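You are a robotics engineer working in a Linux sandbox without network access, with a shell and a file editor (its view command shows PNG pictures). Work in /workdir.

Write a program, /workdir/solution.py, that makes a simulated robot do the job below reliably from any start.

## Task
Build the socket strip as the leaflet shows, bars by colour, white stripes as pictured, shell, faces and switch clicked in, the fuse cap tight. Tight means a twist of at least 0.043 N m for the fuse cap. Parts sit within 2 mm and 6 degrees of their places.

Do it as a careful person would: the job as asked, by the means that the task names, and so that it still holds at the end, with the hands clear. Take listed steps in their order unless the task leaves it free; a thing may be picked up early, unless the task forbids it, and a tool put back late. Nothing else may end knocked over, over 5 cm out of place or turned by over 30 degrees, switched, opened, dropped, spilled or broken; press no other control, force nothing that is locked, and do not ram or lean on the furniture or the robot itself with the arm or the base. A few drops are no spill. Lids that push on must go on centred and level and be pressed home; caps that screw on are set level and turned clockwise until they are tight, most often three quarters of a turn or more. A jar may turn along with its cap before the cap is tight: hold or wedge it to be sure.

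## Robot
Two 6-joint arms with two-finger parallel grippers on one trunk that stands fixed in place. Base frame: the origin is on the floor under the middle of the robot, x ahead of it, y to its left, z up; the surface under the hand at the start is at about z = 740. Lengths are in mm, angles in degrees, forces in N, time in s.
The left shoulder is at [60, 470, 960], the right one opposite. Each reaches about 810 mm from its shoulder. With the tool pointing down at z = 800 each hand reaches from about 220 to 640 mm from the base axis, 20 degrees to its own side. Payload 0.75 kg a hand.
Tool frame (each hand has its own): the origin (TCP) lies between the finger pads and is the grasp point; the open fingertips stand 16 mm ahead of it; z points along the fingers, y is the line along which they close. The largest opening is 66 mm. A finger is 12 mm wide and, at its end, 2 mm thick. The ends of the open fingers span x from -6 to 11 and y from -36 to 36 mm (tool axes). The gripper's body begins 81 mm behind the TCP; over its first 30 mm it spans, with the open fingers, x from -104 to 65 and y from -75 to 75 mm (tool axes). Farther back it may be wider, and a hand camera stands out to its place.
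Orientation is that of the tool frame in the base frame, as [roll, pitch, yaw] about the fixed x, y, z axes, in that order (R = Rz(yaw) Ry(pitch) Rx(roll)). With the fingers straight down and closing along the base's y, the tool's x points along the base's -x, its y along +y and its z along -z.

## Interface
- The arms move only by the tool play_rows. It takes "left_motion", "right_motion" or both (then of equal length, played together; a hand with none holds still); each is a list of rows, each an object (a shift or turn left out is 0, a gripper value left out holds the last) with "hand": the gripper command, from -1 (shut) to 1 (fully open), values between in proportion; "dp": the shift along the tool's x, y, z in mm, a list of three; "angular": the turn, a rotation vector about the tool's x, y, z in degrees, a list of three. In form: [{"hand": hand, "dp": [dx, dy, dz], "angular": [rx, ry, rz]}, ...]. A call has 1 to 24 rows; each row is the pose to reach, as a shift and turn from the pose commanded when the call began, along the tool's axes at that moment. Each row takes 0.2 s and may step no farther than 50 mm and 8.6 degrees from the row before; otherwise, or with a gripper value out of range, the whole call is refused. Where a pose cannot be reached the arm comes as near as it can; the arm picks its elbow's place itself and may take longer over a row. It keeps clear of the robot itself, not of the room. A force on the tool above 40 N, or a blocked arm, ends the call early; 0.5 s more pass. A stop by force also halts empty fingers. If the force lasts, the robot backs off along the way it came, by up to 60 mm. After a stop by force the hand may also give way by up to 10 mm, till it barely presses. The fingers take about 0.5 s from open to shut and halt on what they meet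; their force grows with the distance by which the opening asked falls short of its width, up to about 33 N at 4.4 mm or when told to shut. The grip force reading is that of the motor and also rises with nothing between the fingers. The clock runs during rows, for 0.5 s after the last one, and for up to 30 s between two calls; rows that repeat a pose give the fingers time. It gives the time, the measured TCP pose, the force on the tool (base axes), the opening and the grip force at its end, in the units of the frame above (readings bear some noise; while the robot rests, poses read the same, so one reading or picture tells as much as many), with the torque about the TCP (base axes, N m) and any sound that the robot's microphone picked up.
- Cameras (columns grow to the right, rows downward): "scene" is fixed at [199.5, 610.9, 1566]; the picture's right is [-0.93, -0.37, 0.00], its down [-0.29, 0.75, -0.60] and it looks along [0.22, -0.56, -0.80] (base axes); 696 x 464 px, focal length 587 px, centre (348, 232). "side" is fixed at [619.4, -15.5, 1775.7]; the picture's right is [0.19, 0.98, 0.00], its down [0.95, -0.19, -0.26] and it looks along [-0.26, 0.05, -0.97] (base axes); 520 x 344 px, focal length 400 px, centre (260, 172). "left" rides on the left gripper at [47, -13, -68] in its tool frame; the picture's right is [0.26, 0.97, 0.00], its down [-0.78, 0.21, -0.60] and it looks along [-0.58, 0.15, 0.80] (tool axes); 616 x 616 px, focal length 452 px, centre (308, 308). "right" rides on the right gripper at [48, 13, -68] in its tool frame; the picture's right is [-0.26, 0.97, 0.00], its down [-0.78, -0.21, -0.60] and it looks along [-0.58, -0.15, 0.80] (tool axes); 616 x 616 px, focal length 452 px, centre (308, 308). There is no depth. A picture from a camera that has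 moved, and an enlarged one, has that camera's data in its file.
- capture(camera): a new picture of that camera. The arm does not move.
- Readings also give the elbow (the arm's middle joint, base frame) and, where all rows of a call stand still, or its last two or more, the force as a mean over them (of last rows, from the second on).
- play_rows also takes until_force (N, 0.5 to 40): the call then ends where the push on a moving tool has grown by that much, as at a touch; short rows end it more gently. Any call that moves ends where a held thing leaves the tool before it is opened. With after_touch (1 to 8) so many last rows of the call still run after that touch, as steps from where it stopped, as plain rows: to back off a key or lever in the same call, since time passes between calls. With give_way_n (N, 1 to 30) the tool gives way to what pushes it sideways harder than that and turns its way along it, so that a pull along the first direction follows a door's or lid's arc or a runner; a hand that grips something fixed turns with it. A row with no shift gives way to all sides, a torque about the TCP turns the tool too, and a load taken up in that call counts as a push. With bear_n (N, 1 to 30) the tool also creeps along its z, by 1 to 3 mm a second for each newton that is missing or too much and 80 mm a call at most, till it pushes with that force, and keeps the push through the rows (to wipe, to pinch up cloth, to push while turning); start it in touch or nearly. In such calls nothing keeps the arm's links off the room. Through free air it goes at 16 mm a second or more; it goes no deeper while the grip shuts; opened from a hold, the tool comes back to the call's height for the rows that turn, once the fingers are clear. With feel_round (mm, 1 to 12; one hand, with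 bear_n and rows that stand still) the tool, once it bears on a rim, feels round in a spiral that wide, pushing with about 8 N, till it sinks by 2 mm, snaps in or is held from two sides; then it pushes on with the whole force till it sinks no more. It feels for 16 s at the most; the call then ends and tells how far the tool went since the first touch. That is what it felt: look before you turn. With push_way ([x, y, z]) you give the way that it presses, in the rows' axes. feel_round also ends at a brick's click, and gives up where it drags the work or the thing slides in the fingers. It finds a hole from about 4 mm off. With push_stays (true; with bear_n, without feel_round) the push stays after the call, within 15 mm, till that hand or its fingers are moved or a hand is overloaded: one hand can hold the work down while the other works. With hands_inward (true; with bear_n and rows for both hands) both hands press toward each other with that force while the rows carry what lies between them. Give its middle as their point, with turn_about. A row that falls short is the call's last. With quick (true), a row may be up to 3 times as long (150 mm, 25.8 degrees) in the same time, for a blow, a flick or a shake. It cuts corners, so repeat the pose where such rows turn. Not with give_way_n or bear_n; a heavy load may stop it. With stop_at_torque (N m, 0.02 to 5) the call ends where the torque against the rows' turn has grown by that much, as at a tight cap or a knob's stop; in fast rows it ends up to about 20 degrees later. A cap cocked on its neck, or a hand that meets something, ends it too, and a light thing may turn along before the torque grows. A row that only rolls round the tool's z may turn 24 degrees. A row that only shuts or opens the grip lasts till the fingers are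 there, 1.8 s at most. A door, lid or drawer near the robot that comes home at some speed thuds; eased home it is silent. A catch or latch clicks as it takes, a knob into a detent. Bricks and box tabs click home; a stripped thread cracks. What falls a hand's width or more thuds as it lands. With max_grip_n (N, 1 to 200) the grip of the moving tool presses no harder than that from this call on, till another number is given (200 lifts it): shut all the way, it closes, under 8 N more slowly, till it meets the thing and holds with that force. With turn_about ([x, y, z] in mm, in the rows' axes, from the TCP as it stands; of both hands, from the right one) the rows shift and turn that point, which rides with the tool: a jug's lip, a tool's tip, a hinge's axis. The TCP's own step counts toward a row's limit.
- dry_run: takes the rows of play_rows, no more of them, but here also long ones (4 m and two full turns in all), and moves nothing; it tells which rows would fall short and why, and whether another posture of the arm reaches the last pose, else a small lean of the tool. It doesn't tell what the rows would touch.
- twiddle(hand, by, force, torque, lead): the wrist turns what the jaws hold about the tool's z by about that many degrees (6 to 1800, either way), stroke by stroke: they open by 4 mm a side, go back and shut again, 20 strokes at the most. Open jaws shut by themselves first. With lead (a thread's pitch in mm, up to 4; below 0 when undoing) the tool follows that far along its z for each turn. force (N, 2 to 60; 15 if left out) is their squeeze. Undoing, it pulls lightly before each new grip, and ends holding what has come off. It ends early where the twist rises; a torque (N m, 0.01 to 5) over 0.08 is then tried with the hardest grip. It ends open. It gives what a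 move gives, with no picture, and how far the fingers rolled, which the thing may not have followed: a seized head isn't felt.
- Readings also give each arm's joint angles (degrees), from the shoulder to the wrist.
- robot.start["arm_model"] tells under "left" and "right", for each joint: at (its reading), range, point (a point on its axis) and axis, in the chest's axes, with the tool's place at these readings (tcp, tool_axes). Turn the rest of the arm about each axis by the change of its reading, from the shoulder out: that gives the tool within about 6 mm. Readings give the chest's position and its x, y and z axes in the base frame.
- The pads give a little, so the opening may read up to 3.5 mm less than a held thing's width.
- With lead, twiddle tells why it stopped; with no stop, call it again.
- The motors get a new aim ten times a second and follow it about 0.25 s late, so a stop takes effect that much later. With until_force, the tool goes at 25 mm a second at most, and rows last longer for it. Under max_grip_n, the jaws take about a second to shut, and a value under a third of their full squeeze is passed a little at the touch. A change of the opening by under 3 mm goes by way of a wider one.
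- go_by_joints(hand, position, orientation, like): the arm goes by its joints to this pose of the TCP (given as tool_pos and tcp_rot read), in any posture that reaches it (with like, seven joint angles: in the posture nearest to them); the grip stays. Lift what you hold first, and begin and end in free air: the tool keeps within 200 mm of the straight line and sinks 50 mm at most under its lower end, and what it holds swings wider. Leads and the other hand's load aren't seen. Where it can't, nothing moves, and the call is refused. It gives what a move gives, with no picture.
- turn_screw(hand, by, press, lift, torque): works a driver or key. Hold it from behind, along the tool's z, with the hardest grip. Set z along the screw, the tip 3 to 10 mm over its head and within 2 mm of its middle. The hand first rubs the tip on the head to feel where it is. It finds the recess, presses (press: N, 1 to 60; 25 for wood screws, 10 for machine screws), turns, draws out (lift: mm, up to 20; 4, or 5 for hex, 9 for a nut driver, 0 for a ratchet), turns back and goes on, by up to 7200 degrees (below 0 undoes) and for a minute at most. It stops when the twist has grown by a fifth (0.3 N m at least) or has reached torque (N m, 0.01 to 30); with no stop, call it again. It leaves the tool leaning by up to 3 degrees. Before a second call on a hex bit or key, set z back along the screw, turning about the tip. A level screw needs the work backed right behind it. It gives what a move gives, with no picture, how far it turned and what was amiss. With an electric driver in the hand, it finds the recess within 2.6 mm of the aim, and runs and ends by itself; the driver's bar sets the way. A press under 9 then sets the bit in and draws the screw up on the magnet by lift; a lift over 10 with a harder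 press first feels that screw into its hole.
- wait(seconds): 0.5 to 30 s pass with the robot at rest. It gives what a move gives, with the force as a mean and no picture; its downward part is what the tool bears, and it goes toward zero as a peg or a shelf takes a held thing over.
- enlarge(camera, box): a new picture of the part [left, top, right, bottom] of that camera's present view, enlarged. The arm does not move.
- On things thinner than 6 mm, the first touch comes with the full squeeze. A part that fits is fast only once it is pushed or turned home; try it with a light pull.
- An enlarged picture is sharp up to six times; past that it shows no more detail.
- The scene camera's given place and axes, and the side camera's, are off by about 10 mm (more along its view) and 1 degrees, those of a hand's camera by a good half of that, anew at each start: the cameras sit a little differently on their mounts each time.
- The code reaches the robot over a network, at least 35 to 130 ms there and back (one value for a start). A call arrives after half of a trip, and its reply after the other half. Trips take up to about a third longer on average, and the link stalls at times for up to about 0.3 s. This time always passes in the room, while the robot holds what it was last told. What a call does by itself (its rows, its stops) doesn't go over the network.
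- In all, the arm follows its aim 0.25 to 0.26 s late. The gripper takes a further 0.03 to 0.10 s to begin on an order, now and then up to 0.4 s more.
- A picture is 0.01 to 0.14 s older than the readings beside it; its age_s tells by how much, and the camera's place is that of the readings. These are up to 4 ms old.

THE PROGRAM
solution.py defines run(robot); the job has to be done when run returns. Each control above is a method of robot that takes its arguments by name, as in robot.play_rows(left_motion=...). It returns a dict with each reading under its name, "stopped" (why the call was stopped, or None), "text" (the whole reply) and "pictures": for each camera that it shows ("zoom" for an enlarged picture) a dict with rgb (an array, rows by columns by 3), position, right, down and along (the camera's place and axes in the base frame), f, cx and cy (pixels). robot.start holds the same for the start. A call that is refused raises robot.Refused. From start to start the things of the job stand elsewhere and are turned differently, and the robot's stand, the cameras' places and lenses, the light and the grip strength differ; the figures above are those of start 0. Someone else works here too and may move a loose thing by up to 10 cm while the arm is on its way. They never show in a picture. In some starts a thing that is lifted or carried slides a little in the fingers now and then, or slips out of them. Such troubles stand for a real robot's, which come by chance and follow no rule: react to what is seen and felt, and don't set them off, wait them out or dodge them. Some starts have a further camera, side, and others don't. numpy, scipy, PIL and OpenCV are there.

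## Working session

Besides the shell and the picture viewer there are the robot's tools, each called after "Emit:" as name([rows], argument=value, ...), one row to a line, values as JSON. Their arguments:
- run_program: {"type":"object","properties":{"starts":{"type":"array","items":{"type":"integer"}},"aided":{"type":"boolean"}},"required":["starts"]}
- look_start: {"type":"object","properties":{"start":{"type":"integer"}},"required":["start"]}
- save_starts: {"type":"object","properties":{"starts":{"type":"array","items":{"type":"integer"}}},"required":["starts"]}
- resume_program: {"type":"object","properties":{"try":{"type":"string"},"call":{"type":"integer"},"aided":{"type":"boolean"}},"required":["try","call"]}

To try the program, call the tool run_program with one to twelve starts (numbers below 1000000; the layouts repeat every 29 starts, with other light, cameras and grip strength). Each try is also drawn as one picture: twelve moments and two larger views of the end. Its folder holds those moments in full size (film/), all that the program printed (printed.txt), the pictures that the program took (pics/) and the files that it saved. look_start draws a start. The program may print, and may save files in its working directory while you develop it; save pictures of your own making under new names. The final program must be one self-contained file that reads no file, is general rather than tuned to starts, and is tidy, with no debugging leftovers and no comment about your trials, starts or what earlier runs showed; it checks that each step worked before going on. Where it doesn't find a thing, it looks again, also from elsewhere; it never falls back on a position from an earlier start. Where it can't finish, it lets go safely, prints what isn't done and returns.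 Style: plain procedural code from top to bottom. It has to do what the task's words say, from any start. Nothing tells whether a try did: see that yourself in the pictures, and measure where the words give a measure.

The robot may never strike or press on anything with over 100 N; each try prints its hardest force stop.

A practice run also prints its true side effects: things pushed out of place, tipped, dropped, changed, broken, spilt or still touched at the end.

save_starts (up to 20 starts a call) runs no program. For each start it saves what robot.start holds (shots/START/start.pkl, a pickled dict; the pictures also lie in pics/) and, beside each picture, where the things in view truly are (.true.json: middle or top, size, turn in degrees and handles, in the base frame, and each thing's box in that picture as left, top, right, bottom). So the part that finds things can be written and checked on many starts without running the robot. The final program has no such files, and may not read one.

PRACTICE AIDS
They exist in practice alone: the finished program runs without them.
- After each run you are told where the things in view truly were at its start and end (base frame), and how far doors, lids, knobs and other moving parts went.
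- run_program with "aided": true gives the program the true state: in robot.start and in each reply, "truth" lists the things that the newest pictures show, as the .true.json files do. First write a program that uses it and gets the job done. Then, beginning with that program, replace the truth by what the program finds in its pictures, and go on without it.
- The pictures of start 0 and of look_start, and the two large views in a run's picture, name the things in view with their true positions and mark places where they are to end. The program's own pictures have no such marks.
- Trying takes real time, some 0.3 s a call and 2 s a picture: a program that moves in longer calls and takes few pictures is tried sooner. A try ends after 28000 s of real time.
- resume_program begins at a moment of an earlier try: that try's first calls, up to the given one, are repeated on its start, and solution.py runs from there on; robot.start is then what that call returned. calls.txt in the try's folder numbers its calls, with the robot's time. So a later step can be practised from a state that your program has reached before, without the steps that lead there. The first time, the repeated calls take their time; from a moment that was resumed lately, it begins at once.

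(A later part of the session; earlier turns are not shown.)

```bash
cd /workdir; sed -n '/dump green bar/,/dump blue bar/p' runs/041_start77/log.txt | grep -v "looks_seated" | cut -c1-120 | awk 'NR<40 || NR>68'
```

```text
dump green bar t 382.2
blue bar direct left 3.1 t 382.2
  [30] sight_part blue bar 0.48 [ 0.1 -0.3  0.1] [-0.  -0.9 -0. ] sd [0.1 0.1 0.5]
   at grasp [ 0.1 -0.5 -0.1] 20
   closed 4.4 4.8 [ 0.5 -0.1 -0.1]
  [31] pick blue bar 0.42 [ 0.4  0.1 -0.3] [ 0.4 -0.1  0. ] sd [1. 1. 1.]
Trying again: the blue bar slipped from the fingers
  [32] find_again rack 0.80 [-0.3  0.5 -0.1] [-0.  0. -0.] sd [1. 1. 1.]
blue bar [76.  0.  0.]
blue bar direct left 3.1 t 409.8
  [33] sight_part blue bar 0.31 [ 1.6 -1.   0.1] [-0.4  1.   0.4] sd [0.1 0.3 1.1]
   at grasp [-1.1  1.  -1.2] 20
   closed 4.3 4.8 [ 0.8 -1.4  0.7]
  [34] pick blue bar 0.24 [ 1.1  0.8 -0.5] [ 0.  -0.2  0.4] sd [1. 1. 1.]
   in hand 0.24 0.34 change 5.4 [-0.   0.1 -1.3] [0.4 2.8 0.4]
  [35] insert blue bar 0.34 [-0.4  0.1  1.2] [-2.8 -0.4 -0.4] sd [1. 1. 1.]
  [36] sees_strip lower 0.71 [0.1 0.2 0.1] [-0.   0.1  0. ] sd [0.1 0.5 0.3]
   peck [0. 0. 0.] [0.6 2.3 4.3] [-5.8  5.   0.2]
   peck [0. 0. 0.] [1.  1.3 4.1] [-2.7  2.1  0.9]
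   peck [0. 0. 0.] [1.  1.5 3.4] [-5.1  5.5  1.8]
   peck [0. 0. 0.] [-0.2  0.2  3.9] [-5.6  5.1  0.2]
   peck [ 0.2 -0.2 -0. ] [0.9 1.7 3.6] [-5.2  5.3  2.3]
   peck [ 0.2 -0.2 -0. ] [ 1.  -0.3  3. ] [-4.3  3.7  0.5]
   peck [-0.4 -0.2  0. ] [-0.8  0.4  3.3] [-5.4  5.7  0.6]
   peck [-0.2 -0.4 -0. ] [-0.1 -0.2  3.6] [-6.6  5.2  0.5]
   in hand 0.24 0.44 change 1.3 [-0.1  0.   0.1] [0.1 0.9 0.1]
  [37] insert blue bar 0.44 [-0.3  0.  -0.4] [-0.9 -0.1 -0.1] sd [1. 1. 1.]
  [38] sees_strip lower 0.66 [-0.1 -0.1 -0. ] [ 0. -0. -0.] sd [0.4 0.2 1.1]
Trying again: the blue bar does not go in
   in hand 0.24 0.44 change 3.3 [ 0.2 -0.8 -1.1] [-0.1 -1.8 -0.3]
  [39] set_down blue bar 0.44 [-0.9 -0.4  0.4] [-1.8 -0.2  0.2] sd [1. 1. 1.]
   peck [0. 0. 0.] [-1.7 -2.9  6.1] [-1.4  0.8 17.2]
   peck [0. 0. 0.] [-1.2 -2.4  5.7] [-2.7  0.6 17.7]
   peck [0. 0. 0.] [-0.8 -1.3  5.5] [-2.1  0.7 18.3]
   peck [0. 0. 0.] [-1.8 -0.6  4.8] [-1.9 -0.7 16. ]
   peck [ 0.2 -0.   0. ] [-0.1  1.7 -1.2] [ 1.3 -1.3  1.8]
  [40] find_again rack 0.80 [-0.  -0.4  0.2] [-0. -0.  0.] sd [1. 1. 1.]
blue bar [80.  0.  0.]
blue bar direct left 5.6 t 527.7
```

```bash
cd /workdir && wc -l src/*.py && ls runs | tail -5 && cat solution.py && cat x.py && cat ed.py && cat t2.py
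```

```text
   120 src/10_geometry.py
   204 src/20_models.py
   303 src/30_arms.py
   200 src/40_vision.py
   239 src/50_survey.py
   434 src/60_finding.py
   378 src/70_planning.py
   500 src/80_handling.py
   144 src/90_job.py
  2522 total
040_start72
041_start66
041_start71
041_start77
041_start78
import sys; sys.path.insert(0,"/workdir")
from x import *
# development helpers
import sys; sys.path.insert(0,'/workdir')
from main import *
import main, pickle, time
np.set_printoptions(precision=1,suppress=True,linewidth=200)
N=[0]
import builtins
def log(*a): builtins.print(*a,file=open('log.txt','a'))
def note(name,view,T,score,firmness):
    try: note_(name,view,T,score,firmness)
    except Exception as e: log('note failed',name,score,e)
def note_(name,view,T,score,firmness):
    th=THING[name]; m=MODEL[th['kind']]; before=T if th['pose'] is None else th['pose']; im=view['rgb'].copy()
    for u in edges_in_view(view,m,T,screens_for(name) if th["pose"] is not None else ())[1]: cv2.circle(im,(int(u[0]*8),int(u[1]*8)),5,(255,0,255),-1,cv2.LINE_AA,3)
    N[0]+=1; cv2.imwrite(f'n{N[0]:03d}_{name}.jpg'.replace(' ','_'),im[...,::-1])
    if False:
        h=view['hand']; pickle.dump(dict(name=name,kind=th['kind'],T=T,before=before,jpg=cv2.imencode('.jpg',view['rgb'],[1,95])[1],view={k:view[k] for k in('hand','f','width','centre','q')},arm={k:ARM[h][k] for k in('errors','given_mount','white')}),open(f'h{N[0]:03d}.pkl','wb'))
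    sd=np.sqrt(np.diag(inv(firmness+belief(50,50))))
    log(f'  [{N[0]}] {sys._getframe(3).f_code.co_name} {name} {score:.2f}',apply(T,m['mid'])-apply(before,m['mid']),turn_of(T@inv(before)),'sd',sd[:3])
main.say=log
def both(*a): log(*a); builtins.print(*a)
main.print=both
main.note=note
KIND={'lower shell':'lower','upper shell':'upper','power inlet':'inlet','fuse holder':'holder','ceramic fuse':'fuse','safety shutter':'shutter','switch button':'switch','fuse cap':'cap','socket face':'face'}
def from_truth(TR,L):
    tl=[t for t in TR if t['name']=='lower shell'][0]
    W=L['lower']@inv(flat(*tl['centre'][:2],751,tl['yaw'])); STATE['board']=L['board']; STATE['W']=W
    for t in TR:
        kind='bar' if 'bar' in t['name'] else KIND.get(t['name'])
        if not kind: continue
        name=t['name'].split()[0]+' bar' if kind=='bar' else kind
        if kind in('shutter','face'): name+=' %d'%sum(x['kind']==kind for x in THING.values())
        THING[name]=dict(kind=kind,pose=L.get(kind,W@flat(*t['centre'][:2],t['foot_top_z'][0],t['yaw'])),tilt=t['tilt'])
    THING['rack']=dict(kind='rack',pose=moved(THING['green bar']['pose'],-2*Z)); THING['block']=dict(kind='block',pose=moved(THING['fuse']['pose'],-2*Z))
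def dump(tag):
    pickle.dump((ARM,THING,{k:v for k,v in STATE.items() if k not in('robot','reply','lens')}),open(f'state_{tag}.pkl','wb')); log('dump',tag,'t',STATE['reply']['time_s'])
def restore(robot,path):
    a,t,s=pickle.load(open(path,'rb')); ARM.update(a); THING.update(t); STATE.update(s); STATE['robot']=robot; take_in(robot.start)
SEAT={**{c+' bar':(flat(45,y,3),7) for c,y in GROOVES_Y.items()},'inlet':(flat(-118.6,0,3),19),'holder':(flat(-82,0,3),7),'upper':(flat(0,0,16),21.7),**{f'shutter {i}':(flat(u,0,29.3),2.7) for i,u in enumerate(SOCKETS_X)},**{f'face {i}':(flat(u,0,32),7) for i,u in enumerate(SOCKETS_X)},'fuse':(flat(-82,0,24),24),'switch':(flat(-52,0,27),12),'cap':(flat(-82,0,44),4)}
def force(h): return np.array(STATE['reply'][h+'_wrist_force'])
def sound(): return [l for l in STATE['reply']['text'].split('\n') if 'sound' in l.lower() or 'click' in l.lower()]
def tell(robot,h,names):
    r=robot.capture(camera='scene'); W=STATE['W']
    lo=[t for t in r['truth'] if t['name']=='lower shell']
    for t in r['truth']:
        if any(n in t['name'] for n in names): print('   truth',t['name'],t['centre'],t['yaw'],t['tilt'],t.get('foot_top_z'))
LOG=[]
_play=main.play
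def play(hand,aims,grip=None,**o):
    r=_play(hand,aims,grip,**o)
    LOG.append(dict(hand=hand,aim=np.array(aims[-1]),q=ARM[hand]['q'].copy(),F=np.array(r[hand+'_wrist_force']),M=np.array(r[hand+'_wrist_torque']),stopped=r['stopped'],o=o))
    s=short(r)
    if s: log('      *',s)
    return r
main.play=play
def short(r): return ' | '.join(l for l in r['text'].split('\n') if l and not any(l.startswith(k) for k in('left_','right_','chest','time_s','left joints','right joints','stops so far')))[:260]
main.force=force; main.checkpoint=dump


def report(TR):
    tl=[t for t in TR if t['name']=='lower shell'][0]; W=STATE['W']=THING['lower']['pose']@inv(flat(*tl['centre'][:2],751,tl['yaw'])); o=[]
    for n,th in THING.items():
        c=[t for t in TR if (n.split()[0] in t['name'] and 'bar' in t['name'] if th['kind']=='bar' else KIND.get(t['name'])==th['kind'])]
        if not c or th['pose'] is None: continue
        t=min(c,key=lambda t:norm(apply(W,np.array(t['centre']))-middle_of(n))); e=norm(apply(W,np.array(t['centre']))-middle_of(n)); per=360/FOLD[th['kind']]
        dy=(yaw_of(inv(W)@th['pose'])-t['yaw']+per/2)%per-per/2 if per>20 and t['tilt']<60 else 0; dt=angle_between(th['pose'][:3,2],Z)-t['tilt']
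        if e>3 or abs(dy)>4 or abs(dt)>4: o.append(f'{n} e{e:.0f} yaw{dy:.0f} tilt{dt:.0f}')
    print('REPORT',o,'t',STATE['reply']['time_s'],'cpu',round(time.process_time()))

def run(robot):
    import traceback
    try: main.run(robot)
    except Exception as e:
        log(traceback.format_exc()); builtins.print('EXC',repr(e)[:150])
        try: dump('exc')
        except Exception: pass
def quiet(*a):
    log(*a)
    if a[0].startswith(('Not done','The socket')): builtins.print(a[0][:40])
main.print=quiet
def sub(f,a,b,n=1):
    s=open(f).read(); assert a in s,(f,a); open(f,'w').write(s.replace(a,b,n))
def cut(f,a,b,new):
    s=open(f).read(); i=s.index(a); j=s.index(b,i) if b else len(s); open(f,'w').write(s[:i]+new+s[j:])
G,M,A,V,S,F,P,H,J=('/workdir/src/'+n+'.py' for n in('10_geometry','20_models','30_arms','40_vision','50_survey','60_finding','70_planning','80_handling','90_job'))
from d import *
main.say=lambda *a:None
state('041_start66','shutter 1'); STATE['reply']={'time_s':0}; n='shutter 2'; g=grasps_of('shutter'); T=THING[n]['pose']
p,f=plan_for(n,OUTER_STEPS[n][0]); G=g['pose'][p['grasp']]; print(p['cost'],'closing in part',G[:3,1],'tip',apply(G,16*Z),'tool dir',(T@G)[:3,2])
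c=pick_costs('right',n,heights([n])); a=np.round(np.degrees(np.arctan2(g['pose'][:,1,1],g['pose'][:,0,1])))%180
for x in np.unique(a): k=np.where(a==x,c,np.inf).argmin(); print(x,round(float(np.where(a==x,c,np.inf).min()),1),apply(g['pose'][k],16*Z),angle_between(g['pose'][k][:3,2],-Z).round())
```

```bash
cd /workdir && cat src/70_planning.py
```

```text
# ---------------------------------------------------------------------------- planning


def all_round(z, width, cost=0):
    return [((0, 0, z), about(2, yaw) @ X, width, cost) for yaw in range(0, 180, 15)]


# The point between the pads, the closing axis, the part's width there, and a dislike.
GRIPS = {
    "lower": [((x, 0, 14), Y, 56, abs(x) / 30) for x in (0, -30, 30, -60, 60)],
    "strip": [((x, 0, 34), Y, 56, abs(x) / 30) for x in (0, -20, 20)],
    "upper": [((x, 0, 17), Y, 56, abs(x + 20) / 15) for x in (-20, 0, -40, -60, 20)],
    "bar": [((x, 0, 20), Y, 4.8, abs(x) / 25) for x in (0, -50, 50)] + [((x, 0, 11), Z, 22, 0) for x in (-50, 50)],
    "inlet": [((8, 0, 20), Y, 26, 0.2), ((8, 0, 12), Y, 26, 0.5), ((0, 0, 20), X, 22, 0),
              ((0, 0, 12), X, 22, 0.3), ((-3.5, 0, 21), Y, 34, 1), ((-3.5, 0, 12), Y, 34, 1)],
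    "holder": all_round(35, 16) + all_round(25, 16, 0.3),
    "shutter": [((0, 0, 11), Y, 5, 0), ((0, 0, 11), X, 15, 0.5), ((0, 0, 1.5), X, 22, 1),
                ((0, 0, 1.5), Y, 16, 1)],
    "face": [((0, 0, z), axis, 46, cost) for z, cost in ((13, 0), (9, 0.5), (7, 1)) for axis in (X, Y)],
    "fuse": all_round(29, 6),
    "switch": all_round(19, 22) + all_round(15.5, 22, 0.5) + all_round(4.5, 15.1, 0.5),
    "cap": all_round(11, 17.9) + all_round(7.5, 17.9, 0.3) + all_round(4, 17.9, 1),
}
# Grips askew, in which a part may turn. They only serve to bring it nearer.
ASKEW = 7
GRIPS["shutter"] += all_round(11.5, 16, ASKEW)
GRIPS["bar"] += [((x, 0, high / 2), axis, abs(axis) @ [0, 4.8, high], ASKEW + abs(x) / 25)
                 for x, high in ((0, 22), (-25, 13.5), (25, 13.5), (-65, 10), (65, 10))
                 for axis in about(0, np.arange(0, 180, 15)) @ Y]
GRIPS["inlet"] += all_round(20, 37, ASKEW)
GRIPS["face"] += [((0, 0, 13), about(2, yaw) @ X, 53, ASKEW) for yaw in (15, 75, 105, 165)]
FOLD = {"lower": 1, "strip": 1, "upper": 1, "bar": 2, "inlet": 1, "holder": 4, "shutter": 2, "face": 1,
        "fuse": 24, "switch": 24, "cap": 24}
PICK_GAP, RELEASE_GAP = 4.0, 2.0
FIELD_LOW, FIELD_SIZE = np.array([150, -600]), np.array([700, 1200])


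@lru_cache(None)
def grasps_of(kind):
    """All ways to hold a part: tool poses in its frame, widths, openings to come with, and costs."""
    poses, widths, costs = [], [], []
    angles = np.arange(0, 360, 7.5)
    for point, axis, width, cost in GRIPS[kind]:
        for closing in (axis, -axis):
            ahead = -Z if closing[2] == 0 else X
            R = np.c_[np.cross(closing, ahead), closing, ahead] @ about(1, angles)
            for depth in (5, 3, 1.5) + (-1.5,) * (kind == "fuse"):
                poses.append(pose(point + R @ [-0.5 if kind == "cap" else -3.2, 0, depth - 16], R))
                widths.append(0 * angles + width)
                costs.append(0 * angles + cost + 0.3 * (5 - depth))
    poses, widths, costs = map(np.concatenate, (poses, widths, costs))
    free = np.ones(len(poses), bool)
    for back in np.arange(-1, 30, 1.5):
        rear, front, inner, _ = finger_section(widths + 1.5, max(back, 0))
        for side in (-1, 1):
            row = np.linspace(rear - 3, front + 3, 12)[:, None] * X + side * inner[:, None, None] * Y
            free &= ~inside(MODEL[kind]["shapes"], apply(poses, row + (16 - back) * Z)).any(1)
    spans = widths if kind == "bar" else np.ptp(hull_of(kind) @ poses[:, :3, 1].T, axis=0)
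    openings = np.minimum(spans + 2 * PICK_GAP, 66)
    return dict(pose=poses[free], width=widths[free], opening=openings[free], cost=costs[free],
                release=widths[free] + 2 * RELEASE_GAP)


def field_cells(points):
    cells = np.clip(np.round(points[..., :2] - FIELD_LOW).astype(int), 0, FIELD_SIZE - 1)
    return cells[..., 0], cells[..., 1]


def heights(without=()):
    """The height of everything on the table, widened by a little and by some more."""
    local = apply(inv(STATE["board"]), np.dstack([*np.indices(FIELD_SIZE) + FIELD_LOW[:, None, None],
                                                  np.zeros(FIELD_SIZE)]))
    beyond = (abs(local[..., :2]) - MODEL["board"]["high"][:2]).max(2)
    field = np.where(beyond < 0, BOARD_Z, TABLE_Z + 1.5).astype(np.float32)
    for name, thing in THING.items():
        if name not in without and thing["pose"] is not None:
            points = apply(thing["pose"], skin_of(thing["kind"]))
            np.maximum.at(field, field_cells(points), points[:, 2].astype(np.float32))
    return [cv2.dilate(field, cv2.getStructuringElement(cv2.MORPH_ELLIPSE, (size, size)))
            for size in (3, 9)]


def reach_cost(hand, poses):
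    """How awkward the arm stands at these poses; infinite where it cannot come down to them."""
    q = joints_for(hand, poses)
    tilt = angle_between(poses[..., :3, 2], -Z)
    cost = (tilt / 30) ** 2 + np.maximum(abs(q[..., 5]) - 140, 0) / 30
    cost += np.maximum(50 - q[..., 2], 0) / 15 + np.maximum(36 - q[..., 2], 0) / 4
    good = within_range(q, 4) & within_range(joints_for(hand, moved(poses, 40 * Z))) & (tilt < 56)
    gap = body_gap(poses[good])
    cost[good] += np.where(gap > 12, np.maximum(35 - gap, 0) / 10, np.inf)
    return np.where(good, cost + (slant(hand, poses) / 25) ** 2, np.inf)


def slant(hand, poses):
    """How much flatter than from an upright tool the camera looks; depth is then hard to judge."""
    along = mount(hand)[:3, 2]
    return np.maximum(angle_between(poses[..., :3, :3] @ along, -Z) - angle_between(along, Z), 0)


def room_cost(poses, widths, openings, fields):
    """How tight it is round the hand at these poses; infinite where it would do more than graze."""
    points = np.r_[HAND_POINTS, HAND_POINTS[:64]]
    gaps = np.where(np.arange(len(points)) < len(HAND_POINTS), openings[:, None], widths[:, None])
    gaps *= np.r_[HAND_SPREAD, HAND_SPREAD[:64]][:, 1]
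    x, y, z = (poses[:, k, :3] @ points.T + poses[:, k, 1:2] * gaps + poses[:, k, 3:] for k in range(3))
    cells = (x - FIELD_LOW[0] + 0.5).astype(int) * FIELD_SIZE[1] + (y - FIELD_LOW[1] + 0.5).astype(int)
    z -= 0.05 * (16 - points[:, 2])
    near, far = ((z - field.take(cells, mode="clip")).min(1) for field in fields)
    cost = np.clip(2.5 - near, 0, 2) / 2 + np.clip(1 - far, 0, 3) / 2 + 4 * np.maximum(0.8 - near, 0)
    return np.where(near > -1.3, cost, np.inf)


def grasp_costs(hand, kind, places, stage, fields, chosen=True):
    """The cost of each grasp (columns) of the part at each of its places (rows)."""
    grasps, widths, openings = (grasps_of(kind)[key] for key in ("pose", "width", stage))
    cost = np.full((len(places), len(grasps)), np.inf, np.float32)
    up = places[:, 2, :3]
    level = abs(up @ grasps[:, :3, 1].T) < (0.7 if len(places) == 1 else 0.4)
    i, j = np.nonzero((up @ grasps[:, :3, 2].T < -0.55) & level & chosen)
    poses = places[i] @ grasps[j]
    value = reach_cost(hand, poses) + (poses[:, 2, 1] / 0.35) ** 2
    for part in np.array_split(np.flatnonzero(np.isfinite(value)), len(value) // 500 + 1):
        value[part] += room_cost(poses[part], widths[j[part]], openings[j[part]], fields) if fields else 0
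    cost[i, j] = value
    return cost


def alike_seats(kind, seat):
    return seat @ flat(0, 0, 0, np.arange(FOLD[kind]) * 360 / FOLD[kind])


def best_of(total, hand, places):
    i, j = np.unravel_index(total.argmin(), total.shape)
    return dict(cost=total[i, j], hand=hand, grasp=j, place=places[i])


def cheapest(plans):
    return min(plans, key=lambda plan: plan["cost"])


def pick_costs(hand, name, fields):
    thing = THING[name]
    cost = grasp_costs(hand, thing["kind"], thing["pose"][None], "opening", fields)[0]
    return cost + grasps_of(thing["kind"])["cost"] + 2.5 * thing.get("failed", {}).get(hand, 0)


def seat_costs(hand, kind, seats, fields):
    """A seat is hit best with an upright tool. The cap needs one, since the wrist has to turn it."""
    grasps = grasps_of(kind)
    tilt = angle_between(grasps["pose"][:, :3, 2], -Z)
    fitting = (grasps["cost"] < ASKEW) & ((tilt < 1) | (kind != "cap"))
    cost = grasp_costs(hand, kind, THING["lower"]["pose"] @ seats, "release", fields, fitting)
    return cost + np.float32((tilt / 18) ** 2 + (slant(hand, grasps["pose"]) / 10) ** 2)


def direct_plan(name, seat):
    """The best hand and grasp that take the part straight to its seat in the strip."""
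    kind, fields = THING[name]["kind"], heights([name])
    seats = alike_seats(kind, seat)
    return cheapest(best_of(pick_costs(hand, name, fields) + seat_costs(hand, kind, seats, fields), hand, seats)
                    for hand in HANDS)


def free_room(fields, level=BOARD_Z):
    """For each cell, how far a bare surface of this height reaches round it."""
    return cv2.distanceTransform(np.uint8(abs(fields[0] - level) < 2), cv2.DIST_L2, 5)


def stretch(hand, points):
    """How far the points lie beyond the easy reach of an upright tool."""
    return np.maximum(norm(points[..., :2] - shoulder(hand)[:2], axis=-1) - 560, 0) / 50


def free_spots(fields, radius):
    """Bare places on the board, for either hand and for both."""
    cells = np.mgrid[250:600:10, -350:350:10].reshape(2, -1).T
    room = free_room(fields)[field_cells(cells)] - radius
    left, right = (stretch(hand, cells) for hand in HANDS)
    crowding = np.where(room > 9, np.maximum(35 - room, 0) / 20, np.inf)
    spots = []
    for cost in (left + right, 3 * left + right, left + 3 * right) * 2:
        if np.isfinite(crowding).any():
            spots.append(cells[(cost + crowding).argmin()])
            crowding[norm(cells - spots[-1], axis=1) < 45] = np.inf
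    if not spots:
        raise Trouble("the board has no free place")
    return np.array(spots)


def resting(kind, down, spots):
    """The part on the board at these spots, turned every way, with this side of it downward."""
    R = about(2, np.arange(0, 360, 15)) @ swing(down, -Z)
    low = (hull_of(kind) @ R[0, 2]).min()
    p = np.c_[spots, np.full(len(spots), BOARD_Z - low)][:, None] - R @ MODEL[kind]["mid"] * [1, 1, 0]
    return pose(p, R).reshape(-1, 4, 4)


def tipping_angle(kind):
    skin = skin_of(kind)
    return np.degrees(np.arctan2(np.ptp(skin[skin[:, 2] < 1, :2], axis=0).min() / 2, skin[:, 2].mean()))


def ways_down(kind, down):
    """How a part may be let go: its lowest side, the way in which it then rests, and a dislike.

    The first way is upright. From a small lean it drops back upright; from its side it tumbles.
    """
    tilt = angle_between(down, -Z)
    side = unit(down * [1, 1, 0]) if 5 < tilt < 175 else X

    def leaning(angle, turn=0):
        return rotation(angle * np.cross(about(2, turn) @ side, Z)) @ -Z

    ways = [(-Z, 0, 0)]
    if tilt > 50:
        ways.append((down, 1, 0))
    ways += [(leaning(share * tipping_angle(kind)), 0, 8 * share) for share in (0.3, 0.6)
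             if share * tipping_angle(kind) < tilt]
    return ways + [(leaning(angle, turn), None, angle / 4) for angle in (90, 105)
                   for turn in (0, 90, 180, 270) if angle < tilt - 25]


def stage_plan(name, seat):
    """The first move on the cheapest way to the seat that leads over other places on the board."""
    kind, fields = THING[name]["kind"], heights([name])
    down, dislike = -THING[name]["pose"][2, :3], grasps_of(kind)["cost"]
    spots = free_spots(fields, radius_of(name) if down[2] > -0.7 else norm(MODEL[kind]["high"][:2]))
    first = {hand: pick_costs(hand, name, fields) for hand in HANDS}
    onward = {hand: seat_costs(hand, kind, alike_seats(kind, seat), fields).min(0) for hand in HANDS}
    ways = ways_down(kind, down)
    places = np.array([resting(kind, lowest, spots) for lowest, _, _ in ways])
    costs = {hand: np.array([grasp_costs(hand, kind, some, "opening", fields, np.isfinite(first[hand]) | (rests is not None))
                             for some, (_, rests, _) in zip(places, ways)]) for hand in HANDS}
    for _ in range(3):
        later = np.min([(costs[hand][:2] + dislike + onward[hand]).min(2) for hand in HANDS], 0)
        later = np.float32([extra + (np.zeros(places.shape[1]) if rests is None else later[rests]) for _, rests, extra in ways])
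        via = {hand: (costs[hand] + later[..., None]).reshape(later.size, -1) for hand in HANDS}
        onward = {hand: np.minimum(onward[hand], via[hand].min(0) + 2) for hand in HANDS}
    return cheapest(best_of(via[hand] + np.float32(first[hand]), hand, places.reshape(-1, 4, 4)) for hand in HANDS)


def fetching_plan(name):
    """Puts a fallen bar on a bare place that both hands reach: upright, flat, or so that it topples."""
    fields, down = heights([name]), -THING[name]["pose"][2, :3]
    room, cells = free_room(fields), np.mgrid[290:560:15, -300:300:15].reshape(2, -1).T
    roll = 0 if down[2] < -0.9 else 158 if down[2] > 0.7 else 90
    places = resting("bar", about(0, np.copysign(roll, down[1])) @ -Z, cells[room[field_cells(cells)] > 12])
    spare = room[field_cells(apply(places, hull_of("bar")))].min(1, initial=30)
    effort = np.where(spare > 4, sum(stretch(hand, places[:, :3, 3]) for hand in HANDS) - spare / 3, np.inf)
    best, plans = np.argsort(effort)[:200], []
    for hand in HANDS:
        first = pick_costs(hand, name, fields)
        total = grasp_costs(hand, "bar", places[best], "opening", fields, np.isfinite(first))
        plans.append(best_of(total + first + effort[best, None], hand, places[best]))
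    return cheapest(plans)


def handover_plan(name, seat):
    """One hand picks up a lying bar and holds it upright in the air; the other takes it by its middle."""
    fields, grasps, plans = heights([name]), grasps_of("bar"), []
    edgewise = (abs(grasps["pose"][:, 2, 1]) > 0.99) & (grasps["cost"] < ASKEW)
    central = abs(apply(grasps["pose"], 16 * Z)[:, 0]) < 10
    x, y, yaw = np.mgrid[370:451:40, 60:121:60, 0:360:15].reshape(3, -1)
    for giver, taker in (HANDS, HANDS[::-1]):
        shown = flat(x, y * SIDE[taker], BOARD_Z + 150, yaw)
        first = np.where(edgewise, pick_costs(giver, name, fields), np.inf)
        onward = seat_costs(taker, "bar", alike_seats("bar", seat), fields) + np.where(central, grasps["cost"], np.inf)
        taking = grasp_costs(taker, "bar", shown, "opening", None, np.isfinite(onward.min(0))) + onward.min(0)
        some = np.argsort(first)[:30]
        poses = shown[:, None] @ grasps["pose"][some]
        aside = angle_between(poses[..., :3, 2], 0.4 * X + SIDE[taker] * Y)
        good = within_range(joints_for(giver, poses), 8) & (body_gap(poses) > 30) & (aside < 50)
        total = np.where(good, aside / 20, np.inf) + first[some] + taking.min(1)[:, None]
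        i, j = np.unravel_index(total.argmin(), total.shape)
        second = taking[i].argmin()
        plans.append(dict(cost=total[i, j], hand=giver, grasp=some[j], shown=poses[i, j], taker=taker,
                          second=second, place=alike_seats("bar", seat)[onward[:, second].argmin()]))
    return cheapest(plans)


def fingertip_plan(spots, fields):
    """The hand and the tool's pose at the first spot with which shut fingers best reach all these spots."""
    yaw, tilt = (a.ravel() for a in np.meshgrid(np.arange(0, 360, 15), np.arange(-30, 16, 7.5)))
    poses = np.array([downward(spot, yaw, tilt) for spot in spots]) @ pose([-3.2, 0, -16])
    room = np.max([room_cost(some, 0 * tilt, 0 * tilt, fields) for some in poses], 0)
    return cheapest(best_of((reach_cost(hand, poses).max(0) + room)[:, None], hand, poses[0]) for hand in HANDS)


def way_out(name, fields):
    """The shift along which a hemmed-in part can slide to where it is best picked up."""
    kind, T = THING[name]["kind"], THING[name]["pose"]
    hull = apply(T, hull_of(kind))
    shifts = about(2, np.arange(0, 360, 5))[:, None, :, 0] * np.arange(0, 161, 4)[:, None]
    cells = field_cells(hull + shifts[..., None, :])
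    clash = (cv2.erode(fields[0], np.ones((5, 5)))[cells] > hull[:, 2] + 2).mean(2)
    passable = np.minimum.accumulate(clash <= clash[:, :1] + 0.02, axis=1)
    level = BOARD_Z if hull[:, 2].min() > TABLE_Z + 6 else TABLE_Z
    effort = (norm(shifts, axis=2) / 100 - free_room(fields, level)[cells].clip(0, 25).mean(2) / 4)[passable]
    best = np.argsort(effort)[:200:4]
    shifts = shifts[passable][best]
    picks = [grasp_costs(hand, kind, moved(T, shifts), "opening", fields) + grasps_of(kind)["cost"] for hand in HANDS]
    return shifts[(np.min(picks, (0, 2)).clip(0, 30) + effort[best]).argmin()]


def shoving_plan(name):
    """Where shut fingers come down behind a piece of a hemmed-in part, and how far they push it along."""
    fields, middle = heights([name]), middle_of(name)
    shift = way_out(name, fields)
    axes = about(2, np.degrees(np.arctan2(shift[1], shift[0])))
    skin = (apply(THING[name]["pose"], skin_of(THING[name]["kind"])) - middle) @ axes
    level = skin[:, 2].min() + 2.2
    skin, plans = skin[skin[:, 2] > level, :2], [dict(cost=np.inf)]
    for along, aside in np.mgrid[-90:60:3, -9:10:3].reshape(2, -1).T:
        ahead = skin[abs(skin[:, 1] - aside) < 2.5, 0] - along
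        if norm(shift) > 8 and 7 < ahead[ahead > -7].min(initial=99) < 11:
            start, way = middle + axes @ [along, aside, level], shift + 6 * axes[:, 0]
            plan = fingertip_plan(np.linspace(start, start + way, 12), fields)
            plans.append(dict(plan, cost=plan["cost"] + abs(aside) / 3, way=way))
    return cheapest(plans)


def spare_place(hand):
    """Where to put down what the hand holds: upright on a bare spot, else where it came from."""
    arm = ARM[hand]
    if arm["held"] not in LOOSE:
        return arm["origin"]
    kind, fields = THING[arm["held"]]["kind"], heights([arm["held"]])
    places = resting(kind, -Z, free_spots(fields, radius_of(arm["held"])))
    chosen = np.arange(len(grasps_of(kind)["cost"])) == arm["grasp"]
    cost = grasp_costs(hand, kind, places, "opening", fields, chosen).min(1)
    return places[cost.argmin()] if np.isfinite(cost.min()) else arm["origin"]


def widest_opening(name, goal, width, least):
    """The widest opening with which the fingers can come down round the part as freely."""
    openings = np.minimum(least + np.arange(0, 13, 4), 66)
    cost = room_cost(np.array([goal] * 4), np.full(4, width), openings, heights([name]))
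    return openings[(cost - 0.1 * np.arange(4)).argmin()]


def strip_names():
    return ["lower"] + [name for name, thing in THING.items() if thing.get("seat") is not None]


def strip_in_the_way(name):
    """Whether a part that lies beside the strip could be gripped much better without it."""
    costs = [min(pick_costs(hand, name, fields).min() for hand in HANDS)
             for fields in (heights([name]), heights([name] + strip_names()))]
    local = apply(inv(THING["lower"]["pose"]), middle_of(name))
    return costs[1] + 3 < costs[0] and (abs(local) > MODEL["lower"]["high"])[:2].any()


def strip_plan(steps, must):
    """A place for the strip from which these steps are easier; its cost is the change in effort."""
    strip, fields = THING["lower"], heights(strip_names())
    x, y, yaw = np.mgrid[270:540:10, -200:260:15, -180:180:15].reshape(3, -1)
    places = np.r_[strip["pose"][None], flat(x, y, BOARD_Z, yaw + yaw_of(strip["pose"]))]
    room = free_room(fields)[field_cells(apply(places, spread(204, 15) * 102 * X))].min(1) - 28
    effort = np.where(room > 14, np.maximum(28 - room, 0) / 7, np.inf) + np.r_[0, abs(yaw) / 60]
    for name in steps:
        local = abs(apply(inv(places), middle_of(name))[:, :2]) - MODEL["lower"]["high"][:2]
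        effort += np.maximum(radius_of(name) / 2 + 40 - norm(np.maximum(local, 0), axis=1), 0) / 4 * (name in LOOSE)
    effort[0] = 0 if lies_on_board(strip["pose"]) and not must else 99
    for name, (seat, _) in steps.items():
        far = {hand: stretch(hand, (places @ seat)[:, :3, 3]) ** 2 for hand in HANDS}
        if name == "cap":
            far = {hand: 20 * far[hand] for hand in HANDS}
        effort += np.min([far[hand] + min(stretch(hand, middle_of(name)) ** 2 / 3, 3) for hand in HANDS], 0)
    best = np.argsort(effort[1:])[:300] + 1
    plans = []
    for hand in HANDS:
        first = pick_costs(hand, "lower", fields)
        total = grasp_costs(hand, strip["kind"], places[best], "release", fields, np.isfinite(first))
        plans.append(best_of((total + first) / 2 + (effort[best] - effort[0])[:, None], hand, places[best]))
    return cheapest(plans)
```

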